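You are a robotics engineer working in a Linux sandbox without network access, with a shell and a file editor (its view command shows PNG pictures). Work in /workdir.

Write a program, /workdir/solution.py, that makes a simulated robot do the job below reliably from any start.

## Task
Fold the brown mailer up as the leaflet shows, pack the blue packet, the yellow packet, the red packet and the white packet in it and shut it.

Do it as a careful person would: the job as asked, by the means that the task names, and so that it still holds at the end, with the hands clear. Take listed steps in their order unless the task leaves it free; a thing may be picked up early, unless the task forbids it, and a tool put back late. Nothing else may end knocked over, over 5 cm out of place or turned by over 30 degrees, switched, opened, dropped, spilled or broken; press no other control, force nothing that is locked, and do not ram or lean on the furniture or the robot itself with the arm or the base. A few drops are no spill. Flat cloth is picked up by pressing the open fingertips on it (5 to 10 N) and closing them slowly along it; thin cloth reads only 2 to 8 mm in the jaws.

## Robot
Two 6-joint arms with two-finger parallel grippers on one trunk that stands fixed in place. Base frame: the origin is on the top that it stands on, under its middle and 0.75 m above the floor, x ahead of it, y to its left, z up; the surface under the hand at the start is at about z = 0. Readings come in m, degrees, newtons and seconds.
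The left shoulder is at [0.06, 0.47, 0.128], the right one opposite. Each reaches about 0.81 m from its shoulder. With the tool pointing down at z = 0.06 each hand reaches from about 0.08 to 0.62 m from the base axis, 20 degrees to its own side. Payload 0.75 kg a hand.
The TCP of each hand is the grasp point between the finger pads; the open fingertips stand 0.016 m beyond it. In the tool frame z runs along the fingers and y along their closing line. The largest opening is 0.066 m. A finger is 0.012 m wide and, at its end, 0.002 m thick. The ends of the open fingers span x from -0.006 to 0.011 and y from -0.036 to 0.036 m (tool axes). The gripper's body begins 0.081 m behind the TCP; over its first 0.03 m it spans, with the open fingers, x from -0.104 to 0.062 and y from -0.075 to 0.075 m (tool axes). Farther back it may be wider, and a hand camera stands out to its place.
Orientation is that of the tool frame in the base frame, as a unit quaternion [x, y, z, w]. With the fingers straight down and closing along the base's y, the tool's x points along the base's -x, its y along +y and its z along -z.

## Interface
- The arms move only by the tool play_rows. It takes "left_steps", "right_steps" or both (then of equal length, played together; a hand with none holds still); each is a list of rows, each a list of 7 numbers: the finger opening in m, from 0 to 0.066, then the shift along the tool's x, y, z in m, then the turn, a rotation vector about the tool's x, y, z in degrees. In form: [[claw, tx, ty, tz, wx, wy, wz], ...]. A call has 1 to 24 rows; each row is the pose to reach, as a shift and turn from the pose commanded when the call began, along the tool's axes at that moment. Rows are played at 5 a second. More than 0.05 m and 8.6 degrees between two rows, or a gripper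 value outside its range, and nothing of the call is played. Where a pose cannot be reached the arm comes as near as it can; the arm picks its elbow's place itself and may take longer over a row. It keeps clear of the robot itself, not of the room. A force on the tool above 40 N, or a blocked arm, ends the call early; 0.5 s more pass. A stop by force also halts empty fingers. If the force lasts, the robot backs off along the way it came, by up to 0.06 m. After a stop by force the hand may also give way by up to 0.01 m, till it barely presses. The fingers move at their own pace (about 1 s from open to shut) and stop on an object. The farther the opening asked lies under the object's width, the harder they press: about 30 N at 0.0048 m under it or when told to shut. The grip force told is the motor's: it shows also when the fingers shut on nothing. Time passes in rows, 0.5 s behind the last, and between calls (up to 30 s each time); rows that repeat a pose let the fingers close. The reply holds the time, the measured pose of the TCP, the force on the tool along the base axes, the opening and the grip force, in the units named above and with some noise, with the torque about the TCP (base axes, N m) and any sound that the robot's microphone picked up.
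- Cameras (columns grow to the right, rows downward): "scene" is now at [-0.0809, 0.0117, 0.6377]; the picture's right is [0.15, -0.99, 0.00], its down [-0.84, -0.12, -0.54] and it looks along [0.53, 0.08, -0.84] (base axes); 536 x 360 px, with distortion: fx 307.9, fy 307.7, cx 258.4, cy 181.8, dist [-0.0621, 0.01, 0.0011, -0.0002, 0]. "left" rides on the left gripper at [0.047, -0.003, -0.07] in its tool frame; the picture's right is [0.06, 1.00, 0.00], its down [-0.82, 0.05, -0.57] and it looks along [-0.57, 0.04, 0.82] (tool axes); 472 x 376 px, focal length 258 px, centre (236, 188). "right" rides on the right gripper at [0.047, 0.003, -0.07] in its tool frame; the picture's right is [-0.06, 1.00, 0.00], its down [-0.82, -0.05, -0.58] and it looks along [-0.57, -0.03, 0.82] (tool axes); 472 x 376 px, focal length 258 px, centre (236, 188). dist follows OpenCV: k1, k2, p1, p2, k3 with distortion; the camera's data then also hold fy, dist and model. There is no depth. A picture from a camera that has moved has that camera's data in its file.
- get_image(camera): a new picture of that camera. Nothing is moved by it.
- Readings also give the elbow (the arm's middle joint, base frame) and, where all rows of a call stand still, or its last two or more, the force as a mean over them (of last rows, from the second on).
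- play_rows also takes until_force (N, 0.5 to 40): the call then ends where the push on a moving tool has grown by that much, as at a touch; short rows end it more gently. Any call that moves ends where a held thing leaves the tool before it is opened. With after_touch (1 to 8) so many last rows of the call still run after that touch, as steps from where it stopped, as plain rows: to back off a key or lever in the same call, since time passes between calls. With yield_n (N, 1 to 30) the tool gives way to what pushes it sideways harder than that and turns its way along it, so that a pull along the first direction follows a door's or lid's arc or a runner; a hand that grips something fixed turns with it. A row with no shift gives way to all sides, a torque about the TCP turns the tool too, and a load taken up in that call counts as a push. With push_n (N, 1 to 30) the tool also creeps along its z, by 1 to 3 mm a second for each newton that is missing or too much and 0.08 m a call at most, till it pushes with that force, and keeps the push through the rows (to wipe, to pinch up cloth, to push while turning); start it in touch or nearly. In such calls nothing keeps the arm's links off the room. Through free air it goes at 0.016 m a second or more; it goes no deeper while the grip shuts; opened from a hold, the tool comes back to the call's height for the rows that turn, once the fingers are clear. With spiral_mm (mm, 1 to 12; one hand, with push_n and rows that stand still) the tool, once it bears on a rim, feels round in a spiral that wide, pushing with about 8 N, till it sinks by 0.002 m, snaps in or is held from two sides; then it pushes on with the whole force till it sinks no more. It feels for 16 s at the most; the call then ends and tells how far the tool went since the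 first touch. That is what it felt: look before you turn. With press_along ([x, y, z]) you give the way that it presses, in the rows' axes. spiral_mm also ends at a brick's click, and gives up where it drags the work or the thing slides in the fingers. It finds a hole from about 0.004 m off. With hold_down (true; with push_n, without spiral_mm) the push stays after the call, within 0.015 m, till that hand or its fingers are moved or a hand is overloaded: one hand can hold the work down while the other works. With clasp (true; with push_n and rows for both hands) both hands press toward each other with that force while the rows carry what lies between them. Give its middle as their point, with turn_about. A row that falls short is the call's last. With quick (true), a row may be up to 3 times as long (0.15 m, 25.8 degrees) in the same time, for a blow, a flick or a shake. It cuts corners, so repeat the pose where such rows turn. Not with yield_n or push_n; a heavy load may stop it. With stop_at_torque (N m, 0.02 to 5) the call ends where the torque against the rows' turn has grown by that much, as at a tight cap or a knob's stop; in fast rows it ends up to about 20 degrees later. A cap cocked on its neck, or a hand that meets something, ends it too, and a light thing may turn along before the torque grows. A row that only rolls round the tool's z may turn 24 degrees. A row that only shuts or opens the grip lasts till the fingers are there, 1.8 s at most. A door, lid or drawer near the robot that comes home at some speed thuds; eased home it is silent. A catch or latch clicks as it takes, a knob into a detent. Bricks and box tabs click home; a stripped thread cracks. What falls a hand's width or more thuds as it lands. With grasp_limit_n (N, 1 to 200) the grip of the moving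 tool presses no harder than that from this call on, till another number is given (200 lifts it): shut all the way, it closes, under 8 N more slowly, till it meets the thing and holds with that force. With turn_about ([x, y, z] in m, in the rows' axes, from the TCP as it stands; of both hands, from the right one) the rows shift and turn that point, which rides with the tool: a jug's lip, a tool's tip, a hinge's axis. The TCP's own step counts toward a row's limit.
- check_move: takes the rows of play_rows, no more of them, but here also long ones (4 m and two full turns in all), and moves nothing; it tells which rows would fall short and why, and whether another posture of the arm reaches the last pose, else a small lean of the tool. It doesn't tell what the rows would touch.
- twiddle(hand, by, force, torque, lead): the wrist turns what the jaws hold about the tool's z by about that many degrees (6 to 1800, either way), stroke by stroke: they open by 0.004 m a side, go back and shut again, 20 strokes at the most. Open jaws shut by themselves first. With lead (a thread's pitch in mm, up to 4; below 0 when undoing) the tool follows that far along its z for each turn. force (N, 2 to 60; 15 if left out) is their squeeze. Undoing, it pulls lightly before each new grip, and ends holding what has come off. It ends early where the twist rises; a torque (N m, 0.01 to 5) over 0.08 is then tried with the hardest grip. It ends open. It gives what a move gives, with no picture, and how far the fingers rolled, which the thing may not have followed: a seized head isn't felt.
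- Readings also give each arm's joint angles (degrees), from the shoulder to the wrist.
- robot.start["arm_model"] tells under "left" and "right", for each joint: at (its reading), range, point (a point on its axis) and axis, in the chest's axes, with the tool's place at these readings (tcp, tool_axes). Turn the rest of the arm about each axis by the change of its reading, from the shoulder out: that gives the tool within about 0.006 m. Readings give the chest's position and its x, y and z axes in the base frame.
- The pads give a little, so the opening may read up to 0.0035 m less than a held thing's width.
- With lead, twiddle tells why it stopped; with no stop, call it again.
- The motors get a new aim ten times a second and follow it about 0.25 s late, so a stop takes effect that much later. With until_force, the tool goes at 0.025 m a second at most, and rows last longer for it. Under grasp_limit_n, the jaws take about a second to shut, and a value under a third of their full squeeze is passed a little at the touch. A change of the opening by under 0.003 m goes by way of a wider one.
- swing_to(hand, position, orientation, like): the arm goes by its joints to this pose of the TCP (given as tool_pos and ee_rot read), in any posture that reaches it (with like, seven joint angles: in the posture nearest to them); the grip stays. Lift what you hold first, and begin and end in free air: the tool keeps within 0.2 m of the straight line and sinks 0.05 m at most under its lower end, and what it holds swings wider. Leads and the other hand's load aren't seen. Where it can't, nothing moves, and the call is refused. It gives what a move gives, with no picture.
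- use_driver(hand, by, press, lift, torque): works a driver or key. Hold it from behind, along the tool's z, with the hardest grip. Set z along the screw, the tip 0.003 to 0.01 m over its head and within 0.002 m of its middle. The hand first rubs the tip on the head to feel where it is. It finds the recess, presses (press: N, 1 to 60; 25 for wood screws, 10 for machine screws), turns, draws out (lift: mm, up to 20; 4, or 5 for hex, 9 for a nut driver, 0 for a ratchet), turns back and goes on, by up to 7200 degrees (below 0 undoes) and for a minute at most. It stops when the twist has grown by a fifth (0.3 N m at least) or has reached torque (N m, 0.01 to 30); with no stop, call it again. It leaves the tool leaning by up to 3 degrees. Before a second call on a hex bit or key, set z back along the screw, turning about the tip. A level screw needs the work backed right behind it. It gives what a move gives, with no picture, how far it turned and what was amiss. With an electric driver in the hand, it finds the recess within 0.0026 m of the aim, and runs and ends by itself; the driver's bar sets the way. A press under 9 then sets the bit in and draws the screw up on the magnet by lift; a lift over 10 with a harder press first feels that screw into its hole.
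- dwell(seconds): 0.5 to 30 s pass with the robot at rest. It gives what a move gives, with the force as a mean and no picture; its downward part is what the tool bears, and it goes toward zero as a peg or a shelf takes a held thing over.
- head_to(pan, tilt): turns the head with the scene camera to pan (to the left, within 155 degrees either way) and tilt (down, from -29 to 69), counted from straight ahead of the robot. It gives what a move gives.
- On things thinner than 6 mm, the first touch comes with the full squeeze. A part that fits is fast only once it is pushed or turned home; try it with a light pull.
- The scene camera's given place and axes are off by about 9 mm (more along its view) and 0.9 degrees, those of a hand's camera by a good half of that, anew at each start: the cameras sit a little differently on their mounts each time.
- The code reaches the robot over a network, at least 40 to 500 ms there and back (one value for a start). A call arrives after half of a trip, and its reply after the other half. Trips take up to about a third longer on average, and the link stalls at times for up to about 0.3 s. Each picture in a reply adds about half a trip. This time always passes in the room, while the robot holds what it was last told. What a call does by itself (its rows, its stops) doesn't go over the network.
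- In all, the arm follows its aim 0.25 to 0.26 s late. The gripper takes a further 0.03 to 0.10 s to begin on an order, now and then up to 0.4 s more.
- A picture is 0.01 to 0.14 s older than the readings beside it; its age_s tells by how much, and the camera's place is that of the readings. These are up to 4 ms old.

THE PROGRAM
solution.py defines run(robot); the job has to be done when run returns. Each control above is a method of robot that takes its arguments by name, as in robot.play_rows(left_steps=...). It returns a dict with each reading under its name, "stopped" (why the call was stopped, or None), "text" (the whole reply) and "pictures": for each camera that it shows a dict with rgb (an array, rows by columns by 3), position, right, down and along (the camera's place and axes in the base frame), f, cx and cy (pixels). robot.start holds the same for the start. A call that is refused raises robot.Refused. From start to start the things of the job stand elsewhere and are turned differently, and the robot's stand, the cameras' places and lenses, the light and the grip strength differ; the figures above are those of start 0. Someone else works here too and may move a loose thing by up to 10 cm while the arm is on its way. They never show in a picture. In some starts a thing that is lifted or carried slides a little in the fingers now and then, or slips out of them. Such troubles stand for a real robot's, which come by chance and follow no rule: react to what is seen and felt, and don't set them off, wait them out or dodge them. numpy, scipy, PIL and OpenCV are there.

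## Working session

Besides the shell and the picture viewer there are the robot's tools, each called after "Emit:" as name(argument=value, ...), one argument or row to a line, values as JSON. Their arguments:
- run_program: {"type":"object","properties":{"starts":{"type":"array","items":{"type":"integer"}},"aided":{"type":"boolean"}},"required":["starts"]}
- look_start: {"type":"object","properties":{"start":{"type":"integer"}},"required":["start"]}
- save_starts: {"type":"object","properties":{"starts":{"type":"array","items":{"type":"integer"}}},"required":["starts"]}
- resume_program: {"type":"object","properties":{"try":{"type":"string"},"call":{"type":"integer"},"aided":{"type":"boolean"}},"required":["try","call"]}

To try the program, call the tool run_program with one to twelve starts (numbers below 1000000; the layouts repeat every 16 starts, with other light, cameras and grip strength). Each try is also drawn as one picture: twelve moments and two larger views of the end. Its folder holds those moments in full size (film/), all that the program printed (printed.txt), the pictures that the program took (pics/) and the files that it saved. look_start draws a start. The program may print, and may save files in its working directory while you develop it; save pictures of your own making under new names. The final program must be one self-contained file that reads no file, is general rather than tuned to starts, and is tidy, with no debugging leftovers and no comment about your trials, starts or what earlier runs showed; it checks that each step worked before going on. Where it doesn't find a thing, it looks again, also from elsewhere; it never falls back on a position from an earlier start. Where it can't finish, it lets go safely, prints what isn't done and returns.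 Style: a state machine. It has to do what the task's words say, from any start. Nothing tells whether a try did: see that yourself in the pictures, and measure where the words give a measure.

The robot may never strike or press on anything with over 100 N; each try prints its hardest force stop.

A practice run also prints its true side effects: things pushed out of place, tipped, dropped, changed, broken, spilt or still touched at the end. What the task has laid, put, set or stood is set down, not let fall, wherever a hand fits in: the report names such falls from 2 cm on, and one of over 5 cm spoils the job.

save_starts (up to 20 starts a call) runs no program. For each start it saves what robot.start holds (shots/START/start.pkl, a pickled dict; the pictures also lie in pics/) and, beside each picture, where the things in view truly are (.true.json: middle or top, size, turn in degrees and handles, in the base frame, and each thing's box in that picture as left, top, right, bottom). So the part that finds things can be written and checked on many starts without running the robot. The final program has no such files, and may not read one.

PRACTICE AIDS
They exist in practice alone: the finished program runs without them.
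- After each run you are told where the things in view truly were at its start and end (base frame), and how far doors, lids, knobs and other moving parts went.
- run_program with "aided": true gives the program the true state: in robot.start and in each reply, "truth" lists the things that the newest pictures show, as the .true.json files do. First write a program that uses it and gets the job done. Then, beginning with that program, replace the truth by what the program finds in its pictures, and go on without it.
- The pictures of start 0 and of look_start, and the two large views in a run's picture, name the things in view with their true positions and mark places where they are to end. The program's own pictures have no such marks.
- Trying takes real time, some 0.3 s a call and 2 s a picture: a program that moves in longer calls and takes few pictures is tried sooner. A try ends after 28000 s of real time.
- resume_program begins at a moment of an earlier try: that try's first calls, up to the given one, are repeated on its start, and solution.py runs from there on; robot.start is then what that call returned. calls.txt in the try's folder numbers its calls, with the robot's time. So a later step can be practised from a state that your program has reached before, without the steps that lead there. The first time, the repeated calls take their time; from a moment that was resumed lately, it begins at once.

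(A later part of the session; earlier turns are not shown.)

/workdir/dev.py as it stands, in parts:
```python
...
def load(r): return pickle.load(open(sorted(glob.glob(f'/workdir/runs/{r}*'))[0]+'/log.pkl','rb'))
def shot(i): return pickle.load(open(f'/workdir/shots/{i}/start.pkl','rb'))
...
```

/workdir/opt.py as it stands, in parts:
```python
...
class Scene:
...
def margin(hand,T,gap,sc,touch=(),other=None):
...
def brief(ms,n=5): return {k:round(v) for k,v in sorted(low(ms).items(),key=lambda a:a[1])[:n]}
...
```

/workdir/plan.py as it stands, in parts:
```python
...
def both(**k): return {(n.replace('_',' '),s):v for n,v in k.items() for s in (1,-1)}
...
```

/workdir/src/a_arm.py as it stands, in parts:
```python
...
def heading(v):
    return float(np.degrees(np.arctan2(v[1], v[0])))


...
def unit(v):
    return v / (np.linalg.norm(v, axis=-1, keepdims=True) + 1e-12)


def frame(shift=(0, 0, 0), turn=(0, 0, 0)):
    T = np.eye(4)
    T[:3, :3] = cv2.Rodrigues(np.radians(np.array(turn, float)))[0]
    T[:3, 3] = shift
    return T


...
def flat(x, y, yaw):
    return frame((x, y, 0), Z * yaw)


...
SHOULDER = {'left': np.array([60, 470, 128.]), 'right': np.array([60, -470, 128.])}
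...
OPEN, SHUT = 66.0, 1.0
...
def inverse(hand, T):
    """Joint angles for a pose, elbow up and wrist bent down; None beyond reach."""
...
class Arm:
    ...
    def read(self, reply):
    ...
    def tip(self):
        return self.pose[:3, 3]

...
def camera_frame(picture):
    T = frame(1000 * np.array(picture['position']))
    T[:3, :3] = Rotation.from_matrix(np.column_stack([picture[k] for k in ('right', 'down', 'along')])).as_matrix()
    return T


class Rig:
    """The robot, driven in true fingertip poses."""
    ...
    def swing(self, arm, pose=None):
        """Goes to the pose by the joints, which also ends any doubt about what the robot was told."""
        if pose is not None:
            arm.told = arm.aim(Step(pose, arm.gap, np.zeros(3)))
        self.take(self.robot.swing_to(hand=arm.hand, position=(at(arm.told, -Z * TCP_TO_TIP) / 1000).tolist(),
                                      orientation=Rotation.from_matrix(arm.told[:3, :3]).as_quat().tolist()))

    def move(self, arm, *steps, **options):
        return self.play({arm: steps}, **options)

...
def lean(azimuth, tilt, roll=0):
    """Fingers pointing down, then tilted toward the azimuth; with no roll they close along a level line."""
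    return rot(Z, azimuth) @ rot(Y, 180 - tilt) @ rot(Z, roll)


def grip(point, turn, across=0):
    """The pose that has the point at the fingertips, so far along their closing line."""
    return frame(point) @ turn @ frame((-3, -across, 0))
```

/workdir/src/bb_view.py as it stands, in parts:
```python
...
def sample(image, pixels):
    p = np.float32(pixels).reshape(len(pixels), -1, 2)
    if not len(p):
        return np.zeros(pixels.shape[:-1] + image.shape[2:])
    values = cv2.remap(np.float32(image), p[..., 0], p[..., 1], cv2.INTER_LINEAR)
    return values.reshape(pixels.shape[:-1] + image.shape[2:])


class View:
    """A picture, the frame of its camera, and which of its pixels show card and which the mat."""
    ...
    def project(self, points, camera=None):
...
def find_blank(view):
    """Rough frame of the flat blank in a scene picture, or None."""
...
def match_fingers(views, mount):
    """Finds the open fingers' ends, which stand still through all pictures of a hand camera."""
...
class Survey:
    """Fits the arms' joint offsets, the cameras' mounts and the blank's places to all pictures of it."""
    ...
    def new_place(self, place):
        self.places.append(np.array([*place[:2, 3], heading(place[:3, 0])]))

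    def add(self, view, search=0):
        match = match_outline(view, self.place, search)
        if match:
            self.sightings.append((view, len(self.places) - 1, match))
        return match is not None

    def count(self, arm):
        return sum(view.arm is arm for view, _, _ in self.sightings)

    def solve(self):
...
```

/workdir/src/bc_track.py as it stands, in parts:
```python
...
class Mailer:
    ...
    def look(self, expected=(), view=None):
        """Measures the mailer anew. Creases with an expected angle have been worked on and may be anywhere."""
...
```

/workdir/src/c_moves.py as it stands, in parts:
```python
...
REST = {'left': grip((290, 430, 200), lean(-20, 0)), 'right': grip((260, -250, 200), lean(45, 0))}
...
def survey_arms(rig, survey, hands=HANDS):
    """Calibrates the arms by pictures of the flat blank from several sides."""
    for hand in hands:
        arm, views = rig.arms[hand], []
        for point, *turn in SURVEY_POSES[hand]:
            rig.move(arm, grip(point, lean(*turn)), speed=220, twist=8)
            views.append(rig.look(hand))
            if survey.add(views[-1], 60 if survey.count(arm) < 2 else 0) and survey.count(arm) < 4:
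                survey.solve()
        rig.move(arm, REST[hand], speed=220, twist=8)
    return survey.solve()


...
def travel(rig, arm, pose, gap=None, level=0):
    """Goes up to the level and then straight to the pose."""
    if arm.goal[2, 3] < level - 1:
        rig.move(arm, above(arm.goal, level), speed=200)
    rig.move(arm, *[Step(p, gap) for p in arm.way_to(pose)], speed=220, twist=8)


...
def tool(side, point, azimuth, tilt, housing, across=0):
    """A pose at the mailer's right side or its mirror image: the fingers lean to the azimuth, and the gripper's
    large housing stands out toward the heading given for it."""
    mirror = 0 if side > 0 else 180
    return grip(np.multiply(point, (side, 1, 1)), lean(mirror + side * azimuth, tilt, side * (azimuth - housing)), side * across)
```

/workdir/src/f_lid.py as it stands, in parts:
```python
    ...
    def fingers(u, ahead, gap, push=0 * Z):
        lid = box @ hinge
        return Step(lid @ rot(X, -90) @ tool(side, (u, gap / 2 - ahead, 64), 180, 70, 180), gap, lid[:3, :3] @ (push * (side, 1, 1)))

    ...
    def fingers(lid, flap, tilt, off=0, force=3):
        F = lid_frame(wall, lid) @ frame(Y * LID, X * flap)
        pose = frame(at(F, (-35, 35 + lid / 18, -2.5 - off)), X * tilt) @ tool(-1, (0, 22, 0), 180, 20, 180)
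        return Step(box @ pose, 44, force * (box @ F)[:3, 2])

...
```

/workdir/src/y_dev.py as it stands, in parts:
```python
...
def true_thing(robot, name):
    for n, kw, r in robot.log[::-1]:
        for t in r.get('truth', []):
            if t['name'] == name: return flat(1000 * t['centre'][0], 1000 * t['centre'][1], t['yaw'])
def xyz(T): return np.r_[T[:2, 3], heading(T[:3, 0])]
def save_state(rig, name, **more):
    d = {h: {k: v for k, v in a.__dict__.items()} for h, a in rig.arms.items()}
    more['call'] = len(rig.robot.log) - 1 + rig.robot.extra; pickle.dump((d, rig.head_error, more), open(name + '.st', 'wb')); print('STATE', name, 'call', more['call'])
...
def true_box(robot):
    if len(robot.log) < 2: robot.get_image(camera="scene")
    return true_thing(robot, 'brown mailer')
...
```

```bash
cd /workdir && for n in 9 10 15 17 18 20 21 22 23 25; do echo "=== e$n"; cat ex/e$n.py; done; cat mk.sh dry.py dev.py out.sh pk.py
```

```text
=== e9
def main(robot):
    rig = Rig(robot); L, R = rig.left, rig.right; box = known(rig); robot.head_to(pan=25, tilt=60); park0(rig); save_state(rig, "parked")
    f = FloorGrip(rig, L, box, 1); f.slide(SPREAD_PLACE); box = f.box
    take_ear(rig, f, 1, 18); rig.move(L, f.bear(9)); grasp_ear(rig, box, 1)
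    roll_wall(rig, box, 1, 0, 62); save_state(rig, 'half', hold=f.hold)
    roll_wall(rig, box, 1, 62, 45, load=0); f.release(); peek(rig, 'released')
    press(rig, L, box @ tool(-1, (-35, -50, CARD), 110, 25, -90)); show(rig, 'hold', L)
    roll_wall(rig, box, 1, 45, 125, down=5); peek(rig, '125')
    rig.move(L, Step(None), box @ tool(-1, (-20, -130, 60), 110, 15, -90), box @ tool(-1, (130, -220, 150), 110, 0, -90))
    roll_wall(rig, box, 1, 125, 178, down=3); peek(rig, '178')
    let_ear_go(rig, box, 1); box = peek(rig, 'free'); save_state(rig, 'free', box=box)
    g = FlapGrip(rig, -1, box); g.carry(BOX_PLACE); peek(rig, 'carried'); save_state(rig, 'carried', hold=g.hold)
=== e10
def main(robot):
    rig = Rig(robot); L, R = rig.left, rig.right; st = load_state(rig, '029_start0/half')
    f = FloorGrip.__new__(FloorGrip); f.rig, f.arm, f.box, f.hold = rig, L, SPREAD_PLACE, st['hold']; box = f.box
    roll_wall(rig, box, 1, 62, 45, load=0); f.release()
    press(rig, L, box @ tool(-1, (-35, -50, CARD), 110, 25, -70))
    roll_wall(rig, box, 1, 45, 125, down=8)
    rig.move(L, Step(None), box @ tool(-1, (-10, -125, 60), 110, 15, -70), box @ tool(-1, (130, -220, 150), 110, 0, -90))
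    roll_wall(rig, box, 1, 125, 146, down=8); peek(rig, '145')
    let_ear_go(rig, box, 1); rig.move(R, REST['right']); box = peek(rig, 'free'); save_state(rig, 'free', box=box)
    g = FlapGrip(rig, -1, box, 73); g.carry(BOX_PLACE); box = peek(rig, 'carried'); save_state(rig, 'carried', hold=g.hold)
    take_ear(rig, g, -1, 22); g.release(); box = peek(rig, 'scooped')
    press(rig, L, box @ tool(-1, (-25, 15, CARD), 180, 25, -90)); grasp_ear(rig, box, -1)
    roll_wall(rig, box, -1, 0, 60); roll_wall(rig, box, -1, 60, 146, down=6); peek(rig, '145'); let_ear_go(rig, box, -1)
    box = peek(rig, 'walls'); save_state(rig, 'walls', box=box)
=== e15
def main(robot):
    rig = Rig(robot); L, R = rig.left, rig.right; box = load_state(rig, '030_start0/free')['box']; rig.robot.extra = 4 + CALL
    g = FlapGrip(rig, -1, box, 73); g.carry(FRONT_PLACE); box = g.box = peek(rig, 'carried') @ np.eye(4); g.hold = inv(box) @ L.goal
    take_ear(rig, g, -1, 32, OPEN); rig.move(L, g.bear(4), speed=40); peek(rig, 'lowered'); grasp_ear(rig, box, -1); g.release(); box = peek(rig, 'grasped')
    press(rig, L, box @ tool(-1, (20, 35, CARD), 180, 12, -90), 110); box = peek(rig, 'held')
    rig.move(R, Step(None, 14), Step(None), ear_grip(box, -1, 0).pose, Step(None, 0), Step(None), Step(None), speed=60); show(rig, 'regrasp', R); roll_wall(rig, box, -1, 0, 60); roll_wall(rig, box, -1, 60, 146); roll_wall(rig, box, -1, 146, 160); roll_wall(rig, box, -1, 160, 175); peek(rig, '175'); let_ear_go(rig, box, -1)
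    box = peek(rig, 'walls'); save_state(rig, 'walls', box=box)
CALL=43
=== e17
def main(robot):
    rig = Rig(robot); L, R = rig.left, rig.right; load_state(rig, '046_start0/raised'); box = peek(rig, 'begin')
    def ear():
        A = true_angles(robot.last); return panel_frames(true_box(robot), {'front': A['fw'], ('front ear', -1): A['lfe']})['front ear', -1]
    def pose(s, h): return grip(at(ear(), (-EAR_CREASE - s, -WALL_CREASE - h, 1.5)), box @ frame(-box[:3, :3].T @ box[:3, 3]) @ rot(X, 20) @ lean(0, 0))
    hover(rig, L, pose(40, 70), SHUT, 120)
    for s in (12, 24, 31, 37, 43, 50, 56):
        rig.move(L, pose(s, 68))
        for h in np.arange(63, 38, -2.5):
            rig.move(L, pose(s, h), speed=40); p = at(inv(ear()), L.tip)
            if -p[1] - WALL_CREASE - h > 2.2: break
        print('s %.1f h %.1f n %.1f' % (-p[0] - EAR_CREASE, -p[1] - WALL_CREASE, p[2]), end=' '); show(rig, '', L); rig.move(L, pose(s, 68))
=== e18
def main(robot):
    rig = Rig(robot); L, R = rig.left, rig.right; box = load_state(rig, '051_start0/carried')['box']
    for side in (1, -1):
        hold_floor(rig, box, -side)
        for end in (-1, 1): fold_ear(rig, box, side, end, 67 if end > 0 else 70)
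        leave(rig, box, -side); box = peek(rig, 'ears')
    save_state(rig, 'ears', box=box)
    g = FlapGrip(rig, -1, box, 67); get_under_side(rig, g, 1); rig.move(L, g.bear(3), speed=40); g.release(); box = peek(rig, 'under')
    hold_floor(rig, box, -1); box = peek(rig, 'held'); raise_side(rig, box, 1); leave(rig, box, -1)
    box = peek(rig, 'raised'); save_state(rig, 'raised', box=box)
    press_ears(rig, box, -1); box = peek(rig, 'pressed'); save_state(rig, 'pressed', box=box)
    roll_side(rig, box, 1)
=== e20
def main(robot):
    rig = Rig(robot); L, R = rig.left, rig.right; box = load_state(rig, '055_start0/ears')['box']; box = peek(rig, 'start')
    g = FlapGrip(rig, -1, box, last_angle(rig, 'bw')); get_under_side(rig, g, 1); rig.move(L, g.bear(3), speed=40); g.release(); box = peek(rig, 'under')
    hold_floor(rig, box, -1); box = peek(rig, 'held'); raise_side(rig, box, 1); leave(rig, box, -1)
    box = peek(rig, 'raised'); save_state(rig, 'raised', box=box)
    press_ears(rig, box, -1); box = peek(rig, 'pressed'); save_state(rig, 'pressed', box=box)
    roll_side(rig, box, 1)
=== e21
def main(robot):
    rig = Rig(robot); L, R = rig.left, rig.right; box = load_state(rig, '056_start0/pressed')['box']; box = peek(rig, 'start')
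    for gap in (14,):
        rig.move(L, Step(raised(L.goal, -3), gap, -8 * Z), Step(None, None, -8 * Z)); peek(rig, 'more'); show(rig, '', L)
    save_state(rig, 'pressed', box=box)
    roll_side(rig, box, 1)
    for p in [(89, 17, 0, 23), (94, 21, 0, 17), (100, 25, 0, 9), (100, 20, 0, 9), (100, 15, 0, 9)]:
        rig.move(R, flap_finger(box, 1, *p), Step(None)); show(rig, 'pinch', R)
    peek(rig, 'pinched'); save_state(rig, 'pinched', box=box)
    rig.move(R, Step(None, 30), Step(None), raised(R.goal, 70)); peek(rig, 'free')
=== e22
def main(robot):
    rig = Rig(robot); L, R = rig.left, rig.right; box = load_state(rig, '059_start0/pinched')['box']
    withdraw(rig, R, 80, 30); rig.swing(L, raised(L.goal, 40)); box = peek(rig, 'start')
    g = hold_side(rig, 1, box); box = g.box = peek(rig, 'held'); g.hold = inv(box) @ R.goal
    get_under_side(rig, g, -1); rig.move(R, g.bear(6), speed=40); box = peek(rig, 'under')
    raise_side(rig, box, -1); box = peek(rig, 'raised'); roll_side(rig, box, -1)
    box = peek(rig, 'tray'); save_state(rig, 'tray', box=box)
=== e23
def main(robot):
    rig = Rig(robot); L, R = rig.left, rig.right; box = load_state(rig, '061_start0/tray')['box']
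    seat_side(rig, box, -1); box = peek(rig, 'start')
    H = lambda: lid_frame(last_angle(rig, 'bw', 86), last_angle(rig, 'l', 0))
    fold_wing(rig, box, -1, H()); withdraw(rig, R, 70, 40); rig.move(R, frame(-60 * Y) @ R.goal); box = peek(rig, 'wing')
    g = hold_side(rig, -1, box); box = peek(rig, 'held'); save_state(rig, 'wing', box=box); fold_wing(rig, box, 1, H()); g.release(); box = peek(rig, 'wings'); assert last_angle(rig, 'rlw') > 80
    g = hold_side(rig, 1, box); box = peek(rig, 'held'); save_state(rig, 'wings', box=box); crease_flap(rig, box, H()); g.release(); box = peek(rig, 'creased'); save_state(rig, 'creased', box=box)
    back_up(rig, box, 86); box = peek(rig, 'backed'); tuck_flap(rig, box, 86, last_angle(rig, 'l', 0), last_angle(rig, 'tf', 45)); peek(rig, 'tucked'); press_lid(rig, box, 86); peek(rig, 'shut')
=== e25
def main(robot):
    rig = Rig(robot); L, R = rig.left, rig.right; box = load_state(rig, '065_start0/creased')['box']
    back_up(rig, box, 87); box = peek(rig, 'backed'); tuck_flap(rig, box, 89, last_angle(rig, 'l', 0), last_angle(rig, 'tf', 60)); rig.move(R, frame((8, -100, 50)) @ R.goal); travel(rig, L, REST['left']); peek(rig, 'shut'); robot.dwell(seconds=20); peek(rig, 'later')
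#!/bin/bash
export LC_ALL=C
# mk.sh exp.py : solution.py = sources + dev logger + experiment
cat src/[a-y]*.py $1 > solution.py; python3 -m py_compile solution.py
# dry.py ex/eN.py : run an experiment against a fake rig, report joint ranges and clearances per call
import sys
exec(open('/workdir/opt.py').read()); ANG={}; exec(open('/workdir/src/y_dev.py').read())
import inspect
def pts(a,T,gap): return at(T,np.vstack(list(shape(gap).values())))
def fake_play(self, paths, speed=130, twist=6.0, **o):
    from scipy.spatial import cKDTree
    steps={a:a.subdivide(p,speed/5,twist) for a,p in paths.items()}; msg={}
    for k in range(max(map(len,steps.values()))):
        for a,p in steps.items():
            st=p[min(k,len(p)-1)]; q0=a.goal_q.copy(); a.aim(st); a.q=a.goal_q.copy(); a.width=max(st.gap,2.5); a.force=np.array([0,0,30.]); P=pts(a,st.pose,st.gap)
            if not a.reaches(st.pose): msg[a.hand+' limit']=a.q.round()
            b=[f.frame.f_locals['box'] for f in inspect.stack(0) if f.function=='main'][0]
            if ANG:
                for n,v in margin(a.hand,st.pose,st.gap,Scene(b,ANG)).items():
                    if v<6 and (n[:4]=='body' or n[:6]=='finger' and n[7:10] in ('lid','win','fla')): msg[a.hand[0]+' '+n]=min(round(v),msg.get(a.hand[0]+' '+n,99))
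            if np.abs(a.q-q0).max()>25: msg[a.hand+' jump']=a.q.round()
            for n,v,lim in (('pole',np.hypot(*P[:,:2].T).min(),60),('leaflet',(393+.45*P[:,2]-P[:,0]+1e3*(P[:,1]>185)+1e3*(P[:,2]>290)).min(),5),('low',min(at(st.pose,b)[:,2].min() for b in BODY.values()),12)):
                if v<lim: msg[a.hand+' '+n]=min(round(v),msg.get(a.hand+' '+n,99))
        d=cKDTree(pts(0,self.left.goal,self.left.gap)).query(pts(0,self.right.goal,self.right.gap))[0].min()
        if d<22: msg['hands']=min(round(d),msg.get('hands',99))
    if msg: print([(f.function,f.lineno) for f in inspect.stack()[1:-1] if f.function!='move'],msg)
Rig.play=fake_play
def fake_swing(self,a,p): a.aim(Step(p,a.gap,np.zeros(3))); a.q=a.goal_q.copy()
Rig.swing=fake_swing; Rig.look=lambda s,c:None
class FR:
    start=shot(0); last={}; log=[]; extra=0
    def __getattr__(s,n): return lambda **k:None
def show(*a): pass
def save_state(*a,**k): pass
def peek(rig,tag): return inspect.stack()[1].frame.f_locals['g'].box if tag in('carried','under') else inspect.stack()[1].frame.f_locals.get('box',flat(253,77,-87))
exec(open(sys.argv[1]).read()); ANG.update(eval(sys.argv[2]) if len(sys.argv)>2 else {}); main(FR())
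import glob,pickle
exec(''.join(open(f).read() for f in sorted(glob.glob('/workdir/src/[a-x]*.py'))))
np.set_printoptions(suppress=True,precision=1,linewidth=200)
def load(r): return pickle.load(open(sorted(glob.glob(f'/workdir/runs/{r}*'))[0]+'/log.pkl','rb'))
def shot(i): return pickle.load(open(f'/workdir/shots/{i}/start.pkl','rb'))
class Fake:
    def __init__(s,start): s.start=start
#!/bin/bash
N=$(ls runs | tail -1 | cut -c1-3); for d in $(ls -d runs/${N}_* | sort -t t -k3 -n); do echo "== $d"; if [ -n "$1" ]; then grep -E "$1" $d/out.txt; else cat $d/out.txt; fi | tail -n ${2:-400} | cut -c1-${3:-220}; done; date
exec(open('/workdir/dev.py').read()); import json
rows=[]; names=set()
for i in range(16):
    s=shot(i); T=json.load(open(sorted(glob.glob(f'shots/{i}/pics/*scene*.true.json'))[0])); T=T if isinstance(T,list) else T['things']; p=s['pictures']['scene']; v=View(p,camera_frame(p)); row=[]
    names|={t['name'] for t in T if 'mailer' not in t['name']}
    for c in ('blue','yellow','red','white'):
        t=[t for t in T if t['name']==c+' packet']
        row.append(cv2.resize(cv2.getRectSubPix(np.uint8(p['rgb']),(40,40),tuple(map(float,v.project(1000*np.array(t[0]['centre']))))),None,fx=3,fy=3,interpolation=cv2.INTER_CUBIC) if t else np.zeros((120,120,3),np.uint8))
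    rows.append(np.hstack(row))
cv2.imwrite('v/m.png',np.hstack([np.vstack(rows[:8]),np.vstack(rows[8:])])[...,::-1]); print(names)
```

```bash
cd /workdir && python3 -c "
exec(open('dev.py').read()); import json
ims=[np.uint8(shot(i)['pictures']['scene']['rgb']) for i in (0,1,4,5,6,8,11,15,13)]
cv2.imwrite('v/m.png',np.vstack([np.hstack(ims[k:k+3]) for k in (0,3,6)])[...,::-1])
for i in range(16):
    T=json.load(open(sorted(glob.glob(f'shots/{i}/pics/*scene*.true.json'))[0])); T=T if isinstance(T,list) else T['things']
    s=shot(i)
    print(i,s['head pan, tilt'],[(t['name'][0:2],round(1000*t['centre'][0]),round(1000*t['centre'][1]),round(t['yaw'])) for t in T if t['name'].endswith('packet') or t['name']=='brown mailer' or 'leaflet' in t['name']])
print([t for t in T if 'leaflet' in t['name']])
print(s['left_tool_pos'],s['right_tool_pos'])
"
```

```text
0 [8.4, 57.6] [('br', 141, 218, -96), ('bl', 536, 188, -158), ('ye', 277, -32, -87), ('re', 482, 345, 49), ('wh', 112, -126, -33), ('le', 494, -560, -90)]
1 [50.7, 58.8] [('br', 90, 264, -62), ('bl', 486, 331, 32), ('ye', 302, 33, -4), ('re', 581, 421, 153), ('wh', 130, -53, 176), ('le', 494, -560, -90)]
2 [9.7, 61.4] [('br', 96, 290, -88), ('bl', 376, 109, 13), ('ye', 233, 55, -90), ('re', 502, 428, 22), ('wh', 304, -28, -69), ('le', 494, -560, -90)]
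3 [9.3, 58.6] [('br', 180, 286, -74), ('bl', 576, 231, 8), ('ye', 363, 71, 23), ('re', 555, 342, -81), ('wh', 375, -59, -82), ('le', 494, -560, -90)]
4 [46.2, 61.8] [('br', 233, 370, -91), ('bl', 597, 291, -121), ('ye', 302, 20, -47), ('re', 363, 104, 11), ('wh', 157, 46, -5), ('le', 494, -510, -90)]
5 [28.9, 63.0] [('br', 136, 254, -104), ('bl', 362, 79, 127), ('ye', 226, -70, -86), ('re', 554, 227, -3), ('wh', 342, -60, 111), ('le', 541, -101, -92)]
6 [38.8, 51.3] [('br', 96, 266, -92), ('bl', 499, 289, 32), ('ye', 257, 33, -13), ('re', 455, 384, -107), ('wh', 227, -85, -3), ('le', 494, -560, -90)]
7 [19.5, 59.4] [('br', 171, 279, -70), ('bl', 400, 167, -12), ('ye', 346, -116, 27), ('re', 531, 369, -47), ('wh', 111, -73, 41), ('le', 494, -560, -90)]
8 [0.2, 52.4] [('br', 185, 199, 97), ('bl', 505, 399, -85), ('ye', 167, -120, 136), ('re', 362, 32, 59), ('wh', 310, -111, 47), ('le', 494, -560, -90)]
9 [22.8, 64.2] [('br', 66, 284, -93), ('bl', 497, 398, 20), ('ye', 121, -51, 117), ('re', 456, 298, -72), ('wh', 365, 43, -46), ('le', 494, -560, -90)]
10 [30.0, 65.1] [('br', 70, 288, -78), ('bl', 463, 284, 138), ('ye', 101, -52, -168), ('re', 348, -103, 82), ('wh', 489, 156, 58), ('le', 538, -119, -90)]
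11 [14.6, 58.7] [('br', 165, 229, -85), ('bl', 563, 280, 70), ('ye', 333, -43, -66), ('re', 482, 286, -107), ('wh', 323, 52, 69), ('le', 494, -560, -90)]
12 [33.6, 64.3] [('br', 95, 289, -89), ('bl', 264, -9, 107), ('ye', 76, -89, 78), ('re', 592, 239, 103), ('wh', 323, 87, 14), ('le', 533, -94, -87)]
13 [19.4, 53.3] [('br', 215, 248, -67), ('bl', 568, 380, -21), ('ye', 104, -54, -47), ('re', 304, -67, 98), ('wh', 545, 187, 44), ('le', 494, -560, -90)]
14 [20.8, 61.6] [('br', 135, 217, -68), ('bl', 526, 361, -106), ('ye', 210, -91, 56), ('re', 335, -28, 59), ('wh', 572, 233, -93), ('le', 525, -62, -84)]
15 [39.0, 59.1] [('br', 113, 271, -114), ('bl', 507, 444, 68), ('ye', 285, -62, 77), ('re', 463, 311, 150), ('wh', 357, 74, -104), ('le', 494, -510, -90)]
[{'name': 'leaflet', 'centre': [0.494, -0.51, 0.133], 'size': [0.42, 0.193, 0.265], 'yaw': -90.0, 'tilt': 0, 'foot_top_z': [0.0, 0.265], 'box': [524, 220, 544, 281]}]
[0.3373, 0.4749, 0.2966] [0.3956, -0.4699, 0.2034]
```

View /workdir/v/m.png

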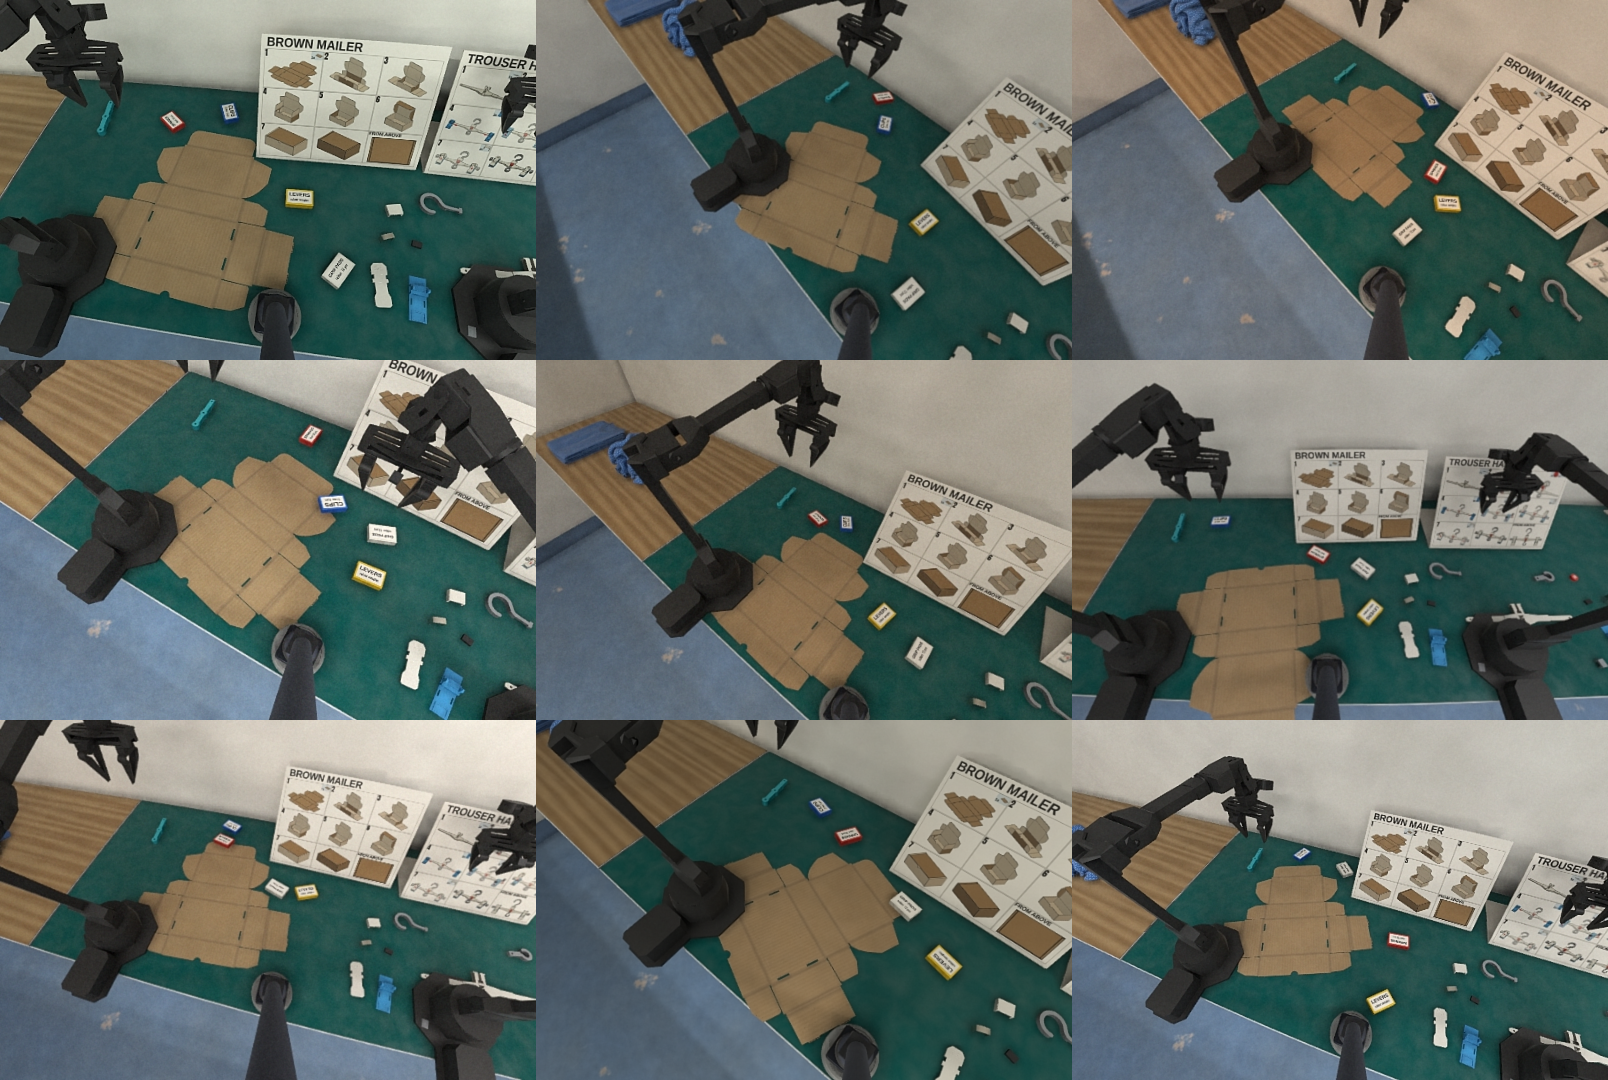

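```bash
cd /workdir && cat opt.py | cut -c1-260; cat plan.py | cut -c1-220; cat crop.py tr.py | cut -c1-250
```

```text
# offline optimiser of hand poses: margin(hand,T,gap,box,angles,touch) -> dict of clearances; search(fn,bounds)
exec(open('/workdir/plan.py').read())
from scipy.optimize import differential_evolution
from scipy.spatial import cKDTree
import functools
def shell(x,y,z,d=13):
    P=np.array(list(itertools.product(*[np.linspace(*a,max(2,int(abs(a[1]-a[0])/d)+1)) for a in (x,y,z)])))
    return P[((P==P.min(0))|(P==P.max(0))).any(1)]
BP=np.vstack([shell((-22,25),(-75,75),(-97,-112)),shell((-35,12),(-28,28),(-112,-215),18),shell((30,62),(-10,10),(-78,-100)),shell((-104,-50),(-22,22),(-105,-145),15)])
@functools.lru_cache(None)
def FP(gap): return np.array([(x,s*(gap/2+t*w),-z) for z in (0,8,16,26,36,46,56,66,78,90) for a,b,w in [[np.interp(z,[0,16,30,45,60,75,90],v) for v in ([-2,-8,-11,-15,-18,-17,-15],[8,14,17,21,24,22,20],[2,6,10,15,20,25,25])]] for x in (a,(a+b)/2,b) for s in(-1
def planes(o):
    o=np.array(cv2.convexHull(np.float32(o))[:,0],float); e=np.roll(o,-1,0)-o; n=unit(e[:,::-1]*[1,-1]); n*=np.sign(((o-o.mean(0))*n).sum(1))[:,None]; return n,(n*o).sum(1)
PL={n:planes(p.outline) for n,p in PANELS.items()}
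SHAFT=0
def pname(n): return n if isinstance(n,str) else n[0]+' RL'[n[1]]
class Scene:
    def __init__(s,box,angles): s.box=box; s.I={n:inv(F) for n,F in panel_frames(box,angles).items()}
def margin(hand,T,gap,sc,touch=(),other=None):
    q=inverse(hand,T)
    if q is None: return {'reach':-50}
    F=at(T,FP(round(gap))); B=at(T,BP); P=np.vstack([F,B]); k=len(F)
    m={'q5':(172-abs(q[5]))*1.2,'q4':min(q[4]-8,124-q[4]),'q3':(140-abs(q[3]))/2,'q2':(q[2]-45)/2,'table':B[:,2].min(),'pole':np.hypot(*P[:,:2].T).min()-45,'leaflet':(400+.45*P[:,2]-P[:,0]+np.maximum(P[:,1]-185,0)*3).min()+8}
    for n,I in sc.I.items():
        l=at(I,P); N,c=PL[n]; d=np.hypot(np.maximum((l[:,:2]@N.T-c).max(1),0),np.maximum(np.abs(l[:,2]-1.5)-1.5,0))
        b=d[k:]; m['body:'+pname(n)]=b.min()-(b<5).sum()*.5
        if n in touch and SHAFT: f=l[48:k]; g=d[48:k]; m['shaft:'+pname(n)]=(g.min()-(g<2).sum()*.3)*SHAFT+6
        if n not in touch: f=d[:k]; m['finger:'+pname(n)]=(f.min()-(f<4).sum()*.5)*1.5
    if other is not None: m['hands']=other.query(P)[0].min()-6
    return m
def tree(T,gap): return cKDTree(at(T,np.vstack([FP(round(gap)),BP])))
def low(ms):
    o={}
    for m in ms:
        for k,v in m.items(): o[k]=min(v,o.get(k,1e9))
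    return o
def brief(ms,n=5): return {k:round(v) for k,v in sorted(low(ms).items(),key=lambda a:a[1])[:n]}
def search(fn,bounds,iters=25,seed=0,extra=lambda p:0):
    def cost(p): v=np.array([x for m in fn(p) for x in m.values()]); return 3*np.log(np.exp(-np.clip(v,-60,60)/3).sum())+extra(p)
    r=differential_evolution(cost,bounds,maxiter=iters,popsize=7,seed=seed,polish=False,tol=0); print(np.round(r.x).astype(int).tolist(),brief(fn(r.x)),flush=True); return r.x
exec(open('/workdir/dev.py').read())
def boxpts(x,y,z,n=3): return np.array(list(itertools.product(*[np.linspace(*a,max(2,int(abs(a[1]-a[0])/9)+1)) for a in (x,y,z)])))
BODY={'rail':boxpts((-22,25),(-75,75),(-97,-112)),'motor':boxpts((-35,12),(-28,28),(-112,-215)),'small':boxpts((40,62),(-10,10),(-78,-100)),'big':boxpts((-104,-60),(-22,22),(-105,-145))}
def shape(gap):
    f=[(x,s*(gap/2+t*w),-z) for z,a,b,w in [(8,-7,13,4),(16,-8,14,6),(30,-11,17,10),(45,-15,21,15),(60,-18,24,20),(75,-17,22,25),(90,-15,20,25)] for x in (a,(a+b)/2,b) for s in(-1,1) for t in (0,1)]
    return dict(BODY,finger=np.array(f))
def joints(hand,poses,tag=''):
    P=[]; poses=[p.pose if isinstance(p,Step) else p for p in poses]; poses=[p for p in poses if p is not None]
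    for a,b in zip(poses,poses[1:]+poses[-1:]): P+=[blend(a,b,t) for t in np.linspace(0,1,rows_between(a,b,15,4)+1)[:-1]]
    Q=[inverse(hand,p) for p in P]
    if any(q is None for q in Q): print(tag,'UNREACHABLE',sum(q is None for q in Q),len(Q))
    Q=np.array([q for q in Q if q is not None])
    if not len(Q): return P
    low={k:min(at(p,v)[:,2].min() for p in P) for k,v in BODY.items()}; allp=np.vstack([at(p,v) for p in P for v in BODY.values()])
    print(tag,'q',' '.join('%d..%d'%(a,b) for a,b in zip(Q.min(0),Q.max(0))),'jump %d'%np.abs(np.diff(np.vstack([Q,Q[-1]]),axis=0)).max(),'low',min(low,key=low.get),round(min(low.values())),'pole %d'%np.hypot(*allp[:,:2]
    return P
def felt(hand,pose,d):
    q=inverse(hand,pose); ax,J=joint_axes(hand,q); J=np.c_[J,ax]
    w=np.sign(np.linalg.solve(J.T,np.r_[d,0,0,0])); tau=(droop(hand,q,0*w)-droop(hand,q,w))*STIFFNESS
    C=(J[:,:3].T/STIFFNESS)@J[:,:3]*np.pi/180
    return f'q2 {q[2]:.0f} fr {np.linalg.solve(J,tau)[:3]} k {d@np.linalg.solve(C,d):.1f}/{1/(d@C@d):.1f}'
def dense(gap):
    f=[(x,s*(gap/2+t*w),-z) for z in np.arange(0,91,4.) for a,b,w in [[np.interp(z,[0,16,30,45,60,75,90],v) for v in ([-4,-8,-11,-15,-18,-17,-15],[11,14,17,21,24,22,20],[2,6,10,15,20,25,25])]] for x in np.linspace(a,b,6)
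    return dict(BODY,finger=np.array(f))
def near(T,gap,box,angles,lim=12):
    F=panel_frames(box,angles); out={}
    for part,P in dense(gap).items():
        for n,p in PANELS.items():
            l=at(inv(F[n])@T,P); l=l[np.abs(l[:,2]-1.5)<lim+2]
            if not len(l): continue
            o=np.float32(p.outline); d=np.array([max(0,-cv2.pointPolygonTest(o,(float(x),float(y)),True)) for x,y in l[:,:2]])
            d=np.hypot(d,np.maximum(np.abs(l[:,2]-1.5)-1.5,0)).min()
            if d<lim: out[part+':'+(n if isinstance(n,str) else n[0]+' RL'[n[1]])]=round(d)
    return out
def both(**k): return {(n.replace('_',' '),s):v for n,v in k.items() for s in (1,-1)}
def worst(hand,P):
    m=0
    for a,b in zip(P,P[1:]):
        q=inverse(hand,a); w=np.sign(inverse(hand,b)-q); ax,J=joint_axes(hand,q); J=np.c_[J,ax]
        m=max(m,np.linalg.norm(np.linalg.solve(J,(droop(hand,q,0*w)-droop(hand,q,w))*STIFFNESS)[:3]))
    return round(m)
import sys,glob
from PIL import Image,ImageDraw
# crop.py x0 y0 x1 y1 scale cols [skip] [run] : crops of the newest run's scene pictures
a=sys.argv[1:]; b=[int(x) for x in a[:4]]; sc=float(a[4]); cols=int(a[5]); skip=int(a[6]) if len(a)>6 else 0
r=sorted(glob.glob('runs/'+(a[7] if len(a)>7 else '')+'*'))[-1]; fs=sorted(glob.glob(r+'/pics/*_scene.png'))[skip:]
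fs or sys.exit("none")
W,H=int((b[2]-b[0])*sc),int((b[3]-b[1])*sc); o=Image.new('RGB',(W*min(cols,len(fs)),H*((len(fs)+cols-1)//cols)))
for k,f in enumerate(fs):
    i=Image.open(f).convert('RGB').crop(b).resize((W,H),Image.LANCZOS).point(lambda v:int(255*(v/255)**.75)); ImageDraw.Draw(i).text((2,2),f[-13:-10],fill=(255,255,0)); o.paste(i,(k%cols*W,k//cols*H))
o.save('v/m.png')
import sys
exec(open('/workdir/dev.py').read())
# tr.py RUN call... : true part centres, forces and opening at those calls of the run's own log
L=load(sys.argv[1])
for k in map(int,sys.argv[2:]):
    n,kw,r=L[k]
    print(k,n,'t',r.get('time_s'),*[f"{h[0]} {np.array(r[h+'_tool_pos'])*1000} F{r[h+'_force']} w{r[h+'_grip_width']*1000:.1f} g{r[h+'_grip_force']}" for h in HANDS if h+'_force' in r])
    print('   ',' '.join((''.join(w[0] for w in t['name'].split()[2:]) or 'M')+':%d,%d,%d'%tuple(round(1000*c) for c in t['centre'])+('/%g'%t['now'] if 'now' in t else '') for t in r.get('truth',[]) if 'mailer' in t['name'] and 'centre' in t))
```

```bash
cd /workdir && cat > o3.py <<'E'
exec(open('/workdir/opt.py').read())
box=flat(232,70,-90)
A=dict(back=88,front=86,**both(front_ear=90,back_ear=90,outer=90,top=85,inner=95))
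sc=Scene(box,A)
def pose(side,u,v,roll,tilt=0,gap=42,hous=180): return box@frame((u,v-21,8),X*roll)@tool(side,(0,21,0),180,tilt,hous)
for side,h in((1,'right'),(-1,'left')):
  for u in(38,-38):
    for v,roll in((-18,-5),(-18,0),(8,12),(34,22),(34,28)):
      T=pose(side,u,v,roll)
      print(h,u,v,roll,brief([margin(h,T,48,sc,touch=('floor',))],3),inverse(h,T).round())
E
python3 o3.py
```

```text
Traceback (most recent call last):
  File "/workdir/o3.py", line 3, in <module>
    A=dict(back=88,front=86,**both(front_ear=90,back_ear=90,outer=90,top=85,inner=95))
TypeError: keywords must be strings
```

```bash
cd /workdir && sed -i 's/^A=.*/A={"back":88,"front":86,**both(front_ear=90,back_ear=90,outer=90,top=85,inner=95)}/' o3.py && python3 o3.py
```

```text
right 38 -18 -5 {'body:lid': -2, 'q2': 10, 'body:topR': 17} [ 71.  43.  64.   5.  75. -20.]
right 38 -18 0 {'q2': 11, 'body:lid': 12, 'finger:front': 13} [ 73.  41.  67.   0.  72. -17.]
right 38 8 12 {'body:lid': 8, 'q2': 12, 'body:topR': 20} [ 75.  40.  69. -12.  69. -11.]
right 38 34 22 {'body:lid': 2, 'q2': 13, 'body:front': 14} [ 76.  40.  70. -23.  66.  -5.]
right 38 34 28 {'body:front': 9, 'q2': 14, 'body:topR': 16} [ 79.  40.  72. -30.  65.   1.]Traceback (most recent call last):
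  File "/workdir/o3.py", line 10, in <module>
    print(h,u,v,roll,brief([margin(h,T,48,sc,touch=('floor',))],3),inverse(h,T).round())
                                                                   ^^^^^^^^^^^^^^^^^^
AttributeError: 'NoneType' object has no attribute 'round'
```

```bash
cd /workdir && grep -l -E "match_fingers|survey_arms" *.py ex/*.py; grep -h -E "match_fingers|survey_arms|Survey" ex/*.py an*.py | cut -c1-260; python3 -c "
exec(open('dev.py').read())
for i in range(16):
    p=shot(i)['pictures']['scene']; v=View(p,camera_frame(p)); o=[]
    for y in (250,350,450,520):
        xs=np.arange(560,720,1.); m=sample(v.pale,v.project(np.c_[xs,0*xs+y,0*xs])); k=np.where(m<.5)[0]; o.append(int(xs[k[-1]]) if len(k) else -1)
    s=shot(i); print(i,o,np.round(s['left_tool_pos'],2).tolist(),np.round(s['right_tool_pos'],2).tolist())
"
```

```text
an6.py
an7.py
solution.py
ex/e4.py
ex/e5.py
    rig = Rig(robot); L, R = rig.left, rig.right; S = Survey(rig)
    print(survey_arms(rig, S, ['left']), S.count(L), S.count(R), S.places, angles(robot.last)); print(L.offsets, R.offsets)
    rig = Rig(robot); L, R = rig.left, rig.right; S = Survey(rig)
    print(survey_arms(rig, S), S.count(L), S.count(R), S.places, angles(robot.last)); print(L.offsets, R.offsets)
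        v=View(d['pictures'][h],a.camera,a); m=match_fingers([v],a.mount)
    L=load(run); d=L[0][2]; rig=Rig(Fake(d)); S=Survey(rig); t=time.time()
            for h,a in rig.arms.items(): S.fingers[h]=(views[h][0],match_fingers(views[h],a.mount))
    L=load(run); d=L[0][2]; rig=Rig(Fake(d)); S=Survey(rig)
0 [637, 638, 639, 635] [0.29, 0.37, 0.27] [0.4, -0.47, 0.2]
1 [707, 698, 699, 693] [0.36, 0.4, 0.25] [0.4, -0.47, 0.2]
2 [641, 638, 634, 636] [0.3, 0.45, 0.25] [0.4, -0.47, 0.2]
3 [664, 660, 656, 707] [0.31, 0.33, 0.29] [0.4, -0.47, 0.2]
4 [719, 719, 719, 719] [0.37, 0.43, 0.3] [0.4, -0.47, 0.2]
5 [646, 646, 647, 649] [0.36, 0.43, 0.26] [0.29, -0.01, 0.2]
6 [650, 644, 639, 639] [0.35, 0.39, 0.31] [0.4, -0.47, 0.2]
7 [646, 640, 639, 641] [0.32, 0.35, 0.3] [0.4, -0.47, 0.2]
8 [656, 663, 671, 659] [0.31, 0.28, 0.31] [0.4, -0.47, 0.2]
9 [647, 646, 641, 644] [0.35, 0.37, 0.26] [0.4, -0.47, 0.2]
10 [616, 613, 614, 613] [0.32, 0.48, 0.29] [0.29, 0.01, 0.2]
11 [679, 681, 678, 681] [0.33, 0.46, 0.33] [0.4, -0.47, 0.2]
12 [632, 632, 629, 631] [0.38, 0.39, 0.24] [0.29, 0.0, 0.2]
13 [629, 627, 628, 626] [0.38, 0.43, 0.23] [0.4, -0.47, 0.2]
14 [639, 632, 626, 628] [0.34, 0.4, 0.25] [0.29, 0.01, 0.21]
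15 [658, 655, 657, 655] [0.34, 0.47, 0.3] [0.4, -0.47, 0.2]
```

```bash
cd /workdir && cat an6.py | cut -c1-260; head -8 ex/e5.py | cut -c1-260; python3 -c "
exec(open('dev.py').read())
L=load('068')
r=[r for n,k,r in L if n=='play_rows'][0]; print(list(r), list(r['pictures'])); print(r['text'][:900])
print([t for t in r['truth'] if 'packet' in t['name']][:1])
"
```

```text
exec(open('dev.py').read())
import time
M=[]
for i in range(16):
    d=shot(i); rig=Rig(Fake(d)); p=d['pictures']['scene']; v=View(p,camera_frame(p)); t=time.time(); B=find_blank(v); m=match_outline(v,B)
    print(i,B[:2,3],heading(B[:3,0]),m and len(m.points),round(time.time()-t,1),end=' | ')
    for h,a in rig.arms.items():
        v=View(d['pictures'][h],a.camera,a); m=match_fingers([v],a.mount)
        f=least_squares(lambda x:np.r_[misfit(v,m,a.mount@frame(x[:3],x[3:]))/3,x/ARM_SPREAD[9:]],np.zeros(6),loss='soft_l1')
        print(a.mount[:3,:3]@f.x[:3],f.x[3:],round(np.median(abs(f.fun))*3,2),end=' '); M.append((a.mount[:3,:3]@f.x[:3],f.fun[:-6]*3))
    print()
for k in (0,1): print(np.mean([m[0] for m in M[k::2]],0),np.std([m[0] for m in M[k::2]],0)); print(np.median([m[1] for m in M[k::2]],0).reshape(2,-1)[:,::2])
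print(a.q, inverse(h,a.reported))
def main(robot):
    rig = Rig(robot); L, R = rig.left, rig.right; S = Survey(rig)
    for a in (L, R): rig.swing(a, REST[a.hand])
    robot.head_to(pan=25, tilt=60)
    v = rig.look('scene'); S.new_place(find_blank(v)); S.add(v); S.solve()
    print(survey_arms(rig, S), S.count(L), S.count(R), S.places, angles(robot.last)); print(L.offsets, R.offsets)
    B = S.place
    press(rig, R, grip(at(B, (80, -45, 3)), lean(80, 45)), 22, 0); show(rig, 'hold', R)
['stopped', 'text', 'time_s', 'left_tool_pos', 'left_ee_rot', 'left_force', 'left_wrist_torque', 'left_grip_width', 'left_grip_force', 'left_joint angles', 'left_elbow', 'right_tool_pos', 'right_ee_rot', 'right_force', 'right_wrist_torque', 'right_grip_width', 'right_grip_force', 'right_joint angles', 'right_elbow', "right joints allow a turn about the tool's z of", 'chest position', 'chest axes', 'head pan, tilt', 'truth', 'pictures'] []
time_s: 441.1
left_tool_pos: [0.2528, 0.1892, 0.2494]
left_ee_rot: [0.693, 0.489, 0.162, 0.503]
left_force: [3.0, -4.3, -1.4]
left_wrist_torque: [-0.13, -0.05, -0.17]
left_grip_width: 0.0296
left_grip_force: 0.1
left_joint angles: [74.1, -32.4, 0.0, 137.0, -65.5, 36.6, 6.3]
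left_elbow: [0.03, 0.576, 0.4131]
right_tool_pos: [0.3509, -0.0507, 0.1099]
right_ee_rot: [0.653, -0.599, -0.442, -0.14]
right_force: [-10.9, -6.5, 1.2]
right_wrist_torque: [-0.09, -0.23, -0.1]
right_grip_width: 0.0
right_grip_force: 22.6
right_joint angles: [36.7, 29.1, 0.0, 88.1, 60.3, 69.7, -84.7]
right_elbow: [0.219, -0.3519, 0.361]
right joints allow a turn about the tool's z of: [260.0, -90.0]
chest position: [-0.0002, -0.0001, 0.1281]
chest axes: [[1.0, 0.0, 0.0], [0.0, 1.0, 0.0], [0.0, 0.0, 1.0]]
head pan, tilt: [25.0, 60.0]
[{'name': 'blue packet', 'centre': [0.536, 0.188, 0.008], 'size': [0.065, 0.042, 0.016], 'yaw': -158.0, 'tilt': 0, 'foot_top_z': [0.0, 0.016]}]
```

```bash
cd /workdir && python3 - <<'E'
import re
s=open('src/c_moves.py').read()
s=s.replace("""                survey.solve()
        rig.move(arm, REST[hand], speed=220, twist=8)
""","""                survey.solve()
        survey.fingers[hand] = views[0], match_fingers(views, arm.mount)
        travel(rig, arm, REST[hand])
""").replace("rig.move(arm, grip(point, lean(*turn)), speed=220, twist=8)","travel(rig, arm, grip(point, lean(*turn)), OPEN)")
open('src/c_moves.py','w').write(s)
E
cat > ex/e26.py <<'E'
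def main(robot):
    import time
    rig = Rig(robot); L, R = rig.left, rig.right; S = Survey(rig)
    for a in (L, R): rig.swing(a, a.pose)
    for a in (L, R): travel(rig, a, REST[a.hand], OPEN)
    robot.head_to(pan=25, tilt=60)
    v = rig.look('scene'); S.new_place(find_blank(v)); print(S.add(v)); S.solve()
    print(survey_arms(rig, S), S.count(L), S.count(R), S.places, xyz(true_box(robot)), 'cpu', time.process_time())
    for a in (L, R): print(a.offsets, a.shift, a.mount_error)
    print(rig.head_error)
    for pan in (-25, 55, 25): robot.head_to(pan=pan, tilt=60); rig.look('scene')
    save_state(rig, 'surveyed', box=S.place)
    for c in ('blue', 'yellow', 'red', 'white'):
        P = true_thing(robot, c + ' packet'); a = L if P[1, 3] > 60 else R; o = P[:3, 3] - SHOULDER[a.hand]
        travel(rig, a, grip(P[:3, 3] + 90 * Z - 130 * unit(o * (1, 1, 0)), lean(heading(o), 0)), OPEN); rig.look(a.hand); travel(rig, a, REST[a.hand])
    travel(rig, L, grip((590, 400, 120), lean(0, 70)), SHUT)
    for x in range(610, 740, 12):
        rig.move(L, grip((x, 400, 120), lean(0, 70)), speed=50)
        if L.goal[0, 3] - L.tip[0] > 4: break
    print('wall', x, L.tip, L.force); travel(rig, L, REST['left'])
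E
./mk.sh ex/e26.py
```

```text
(no output)
```

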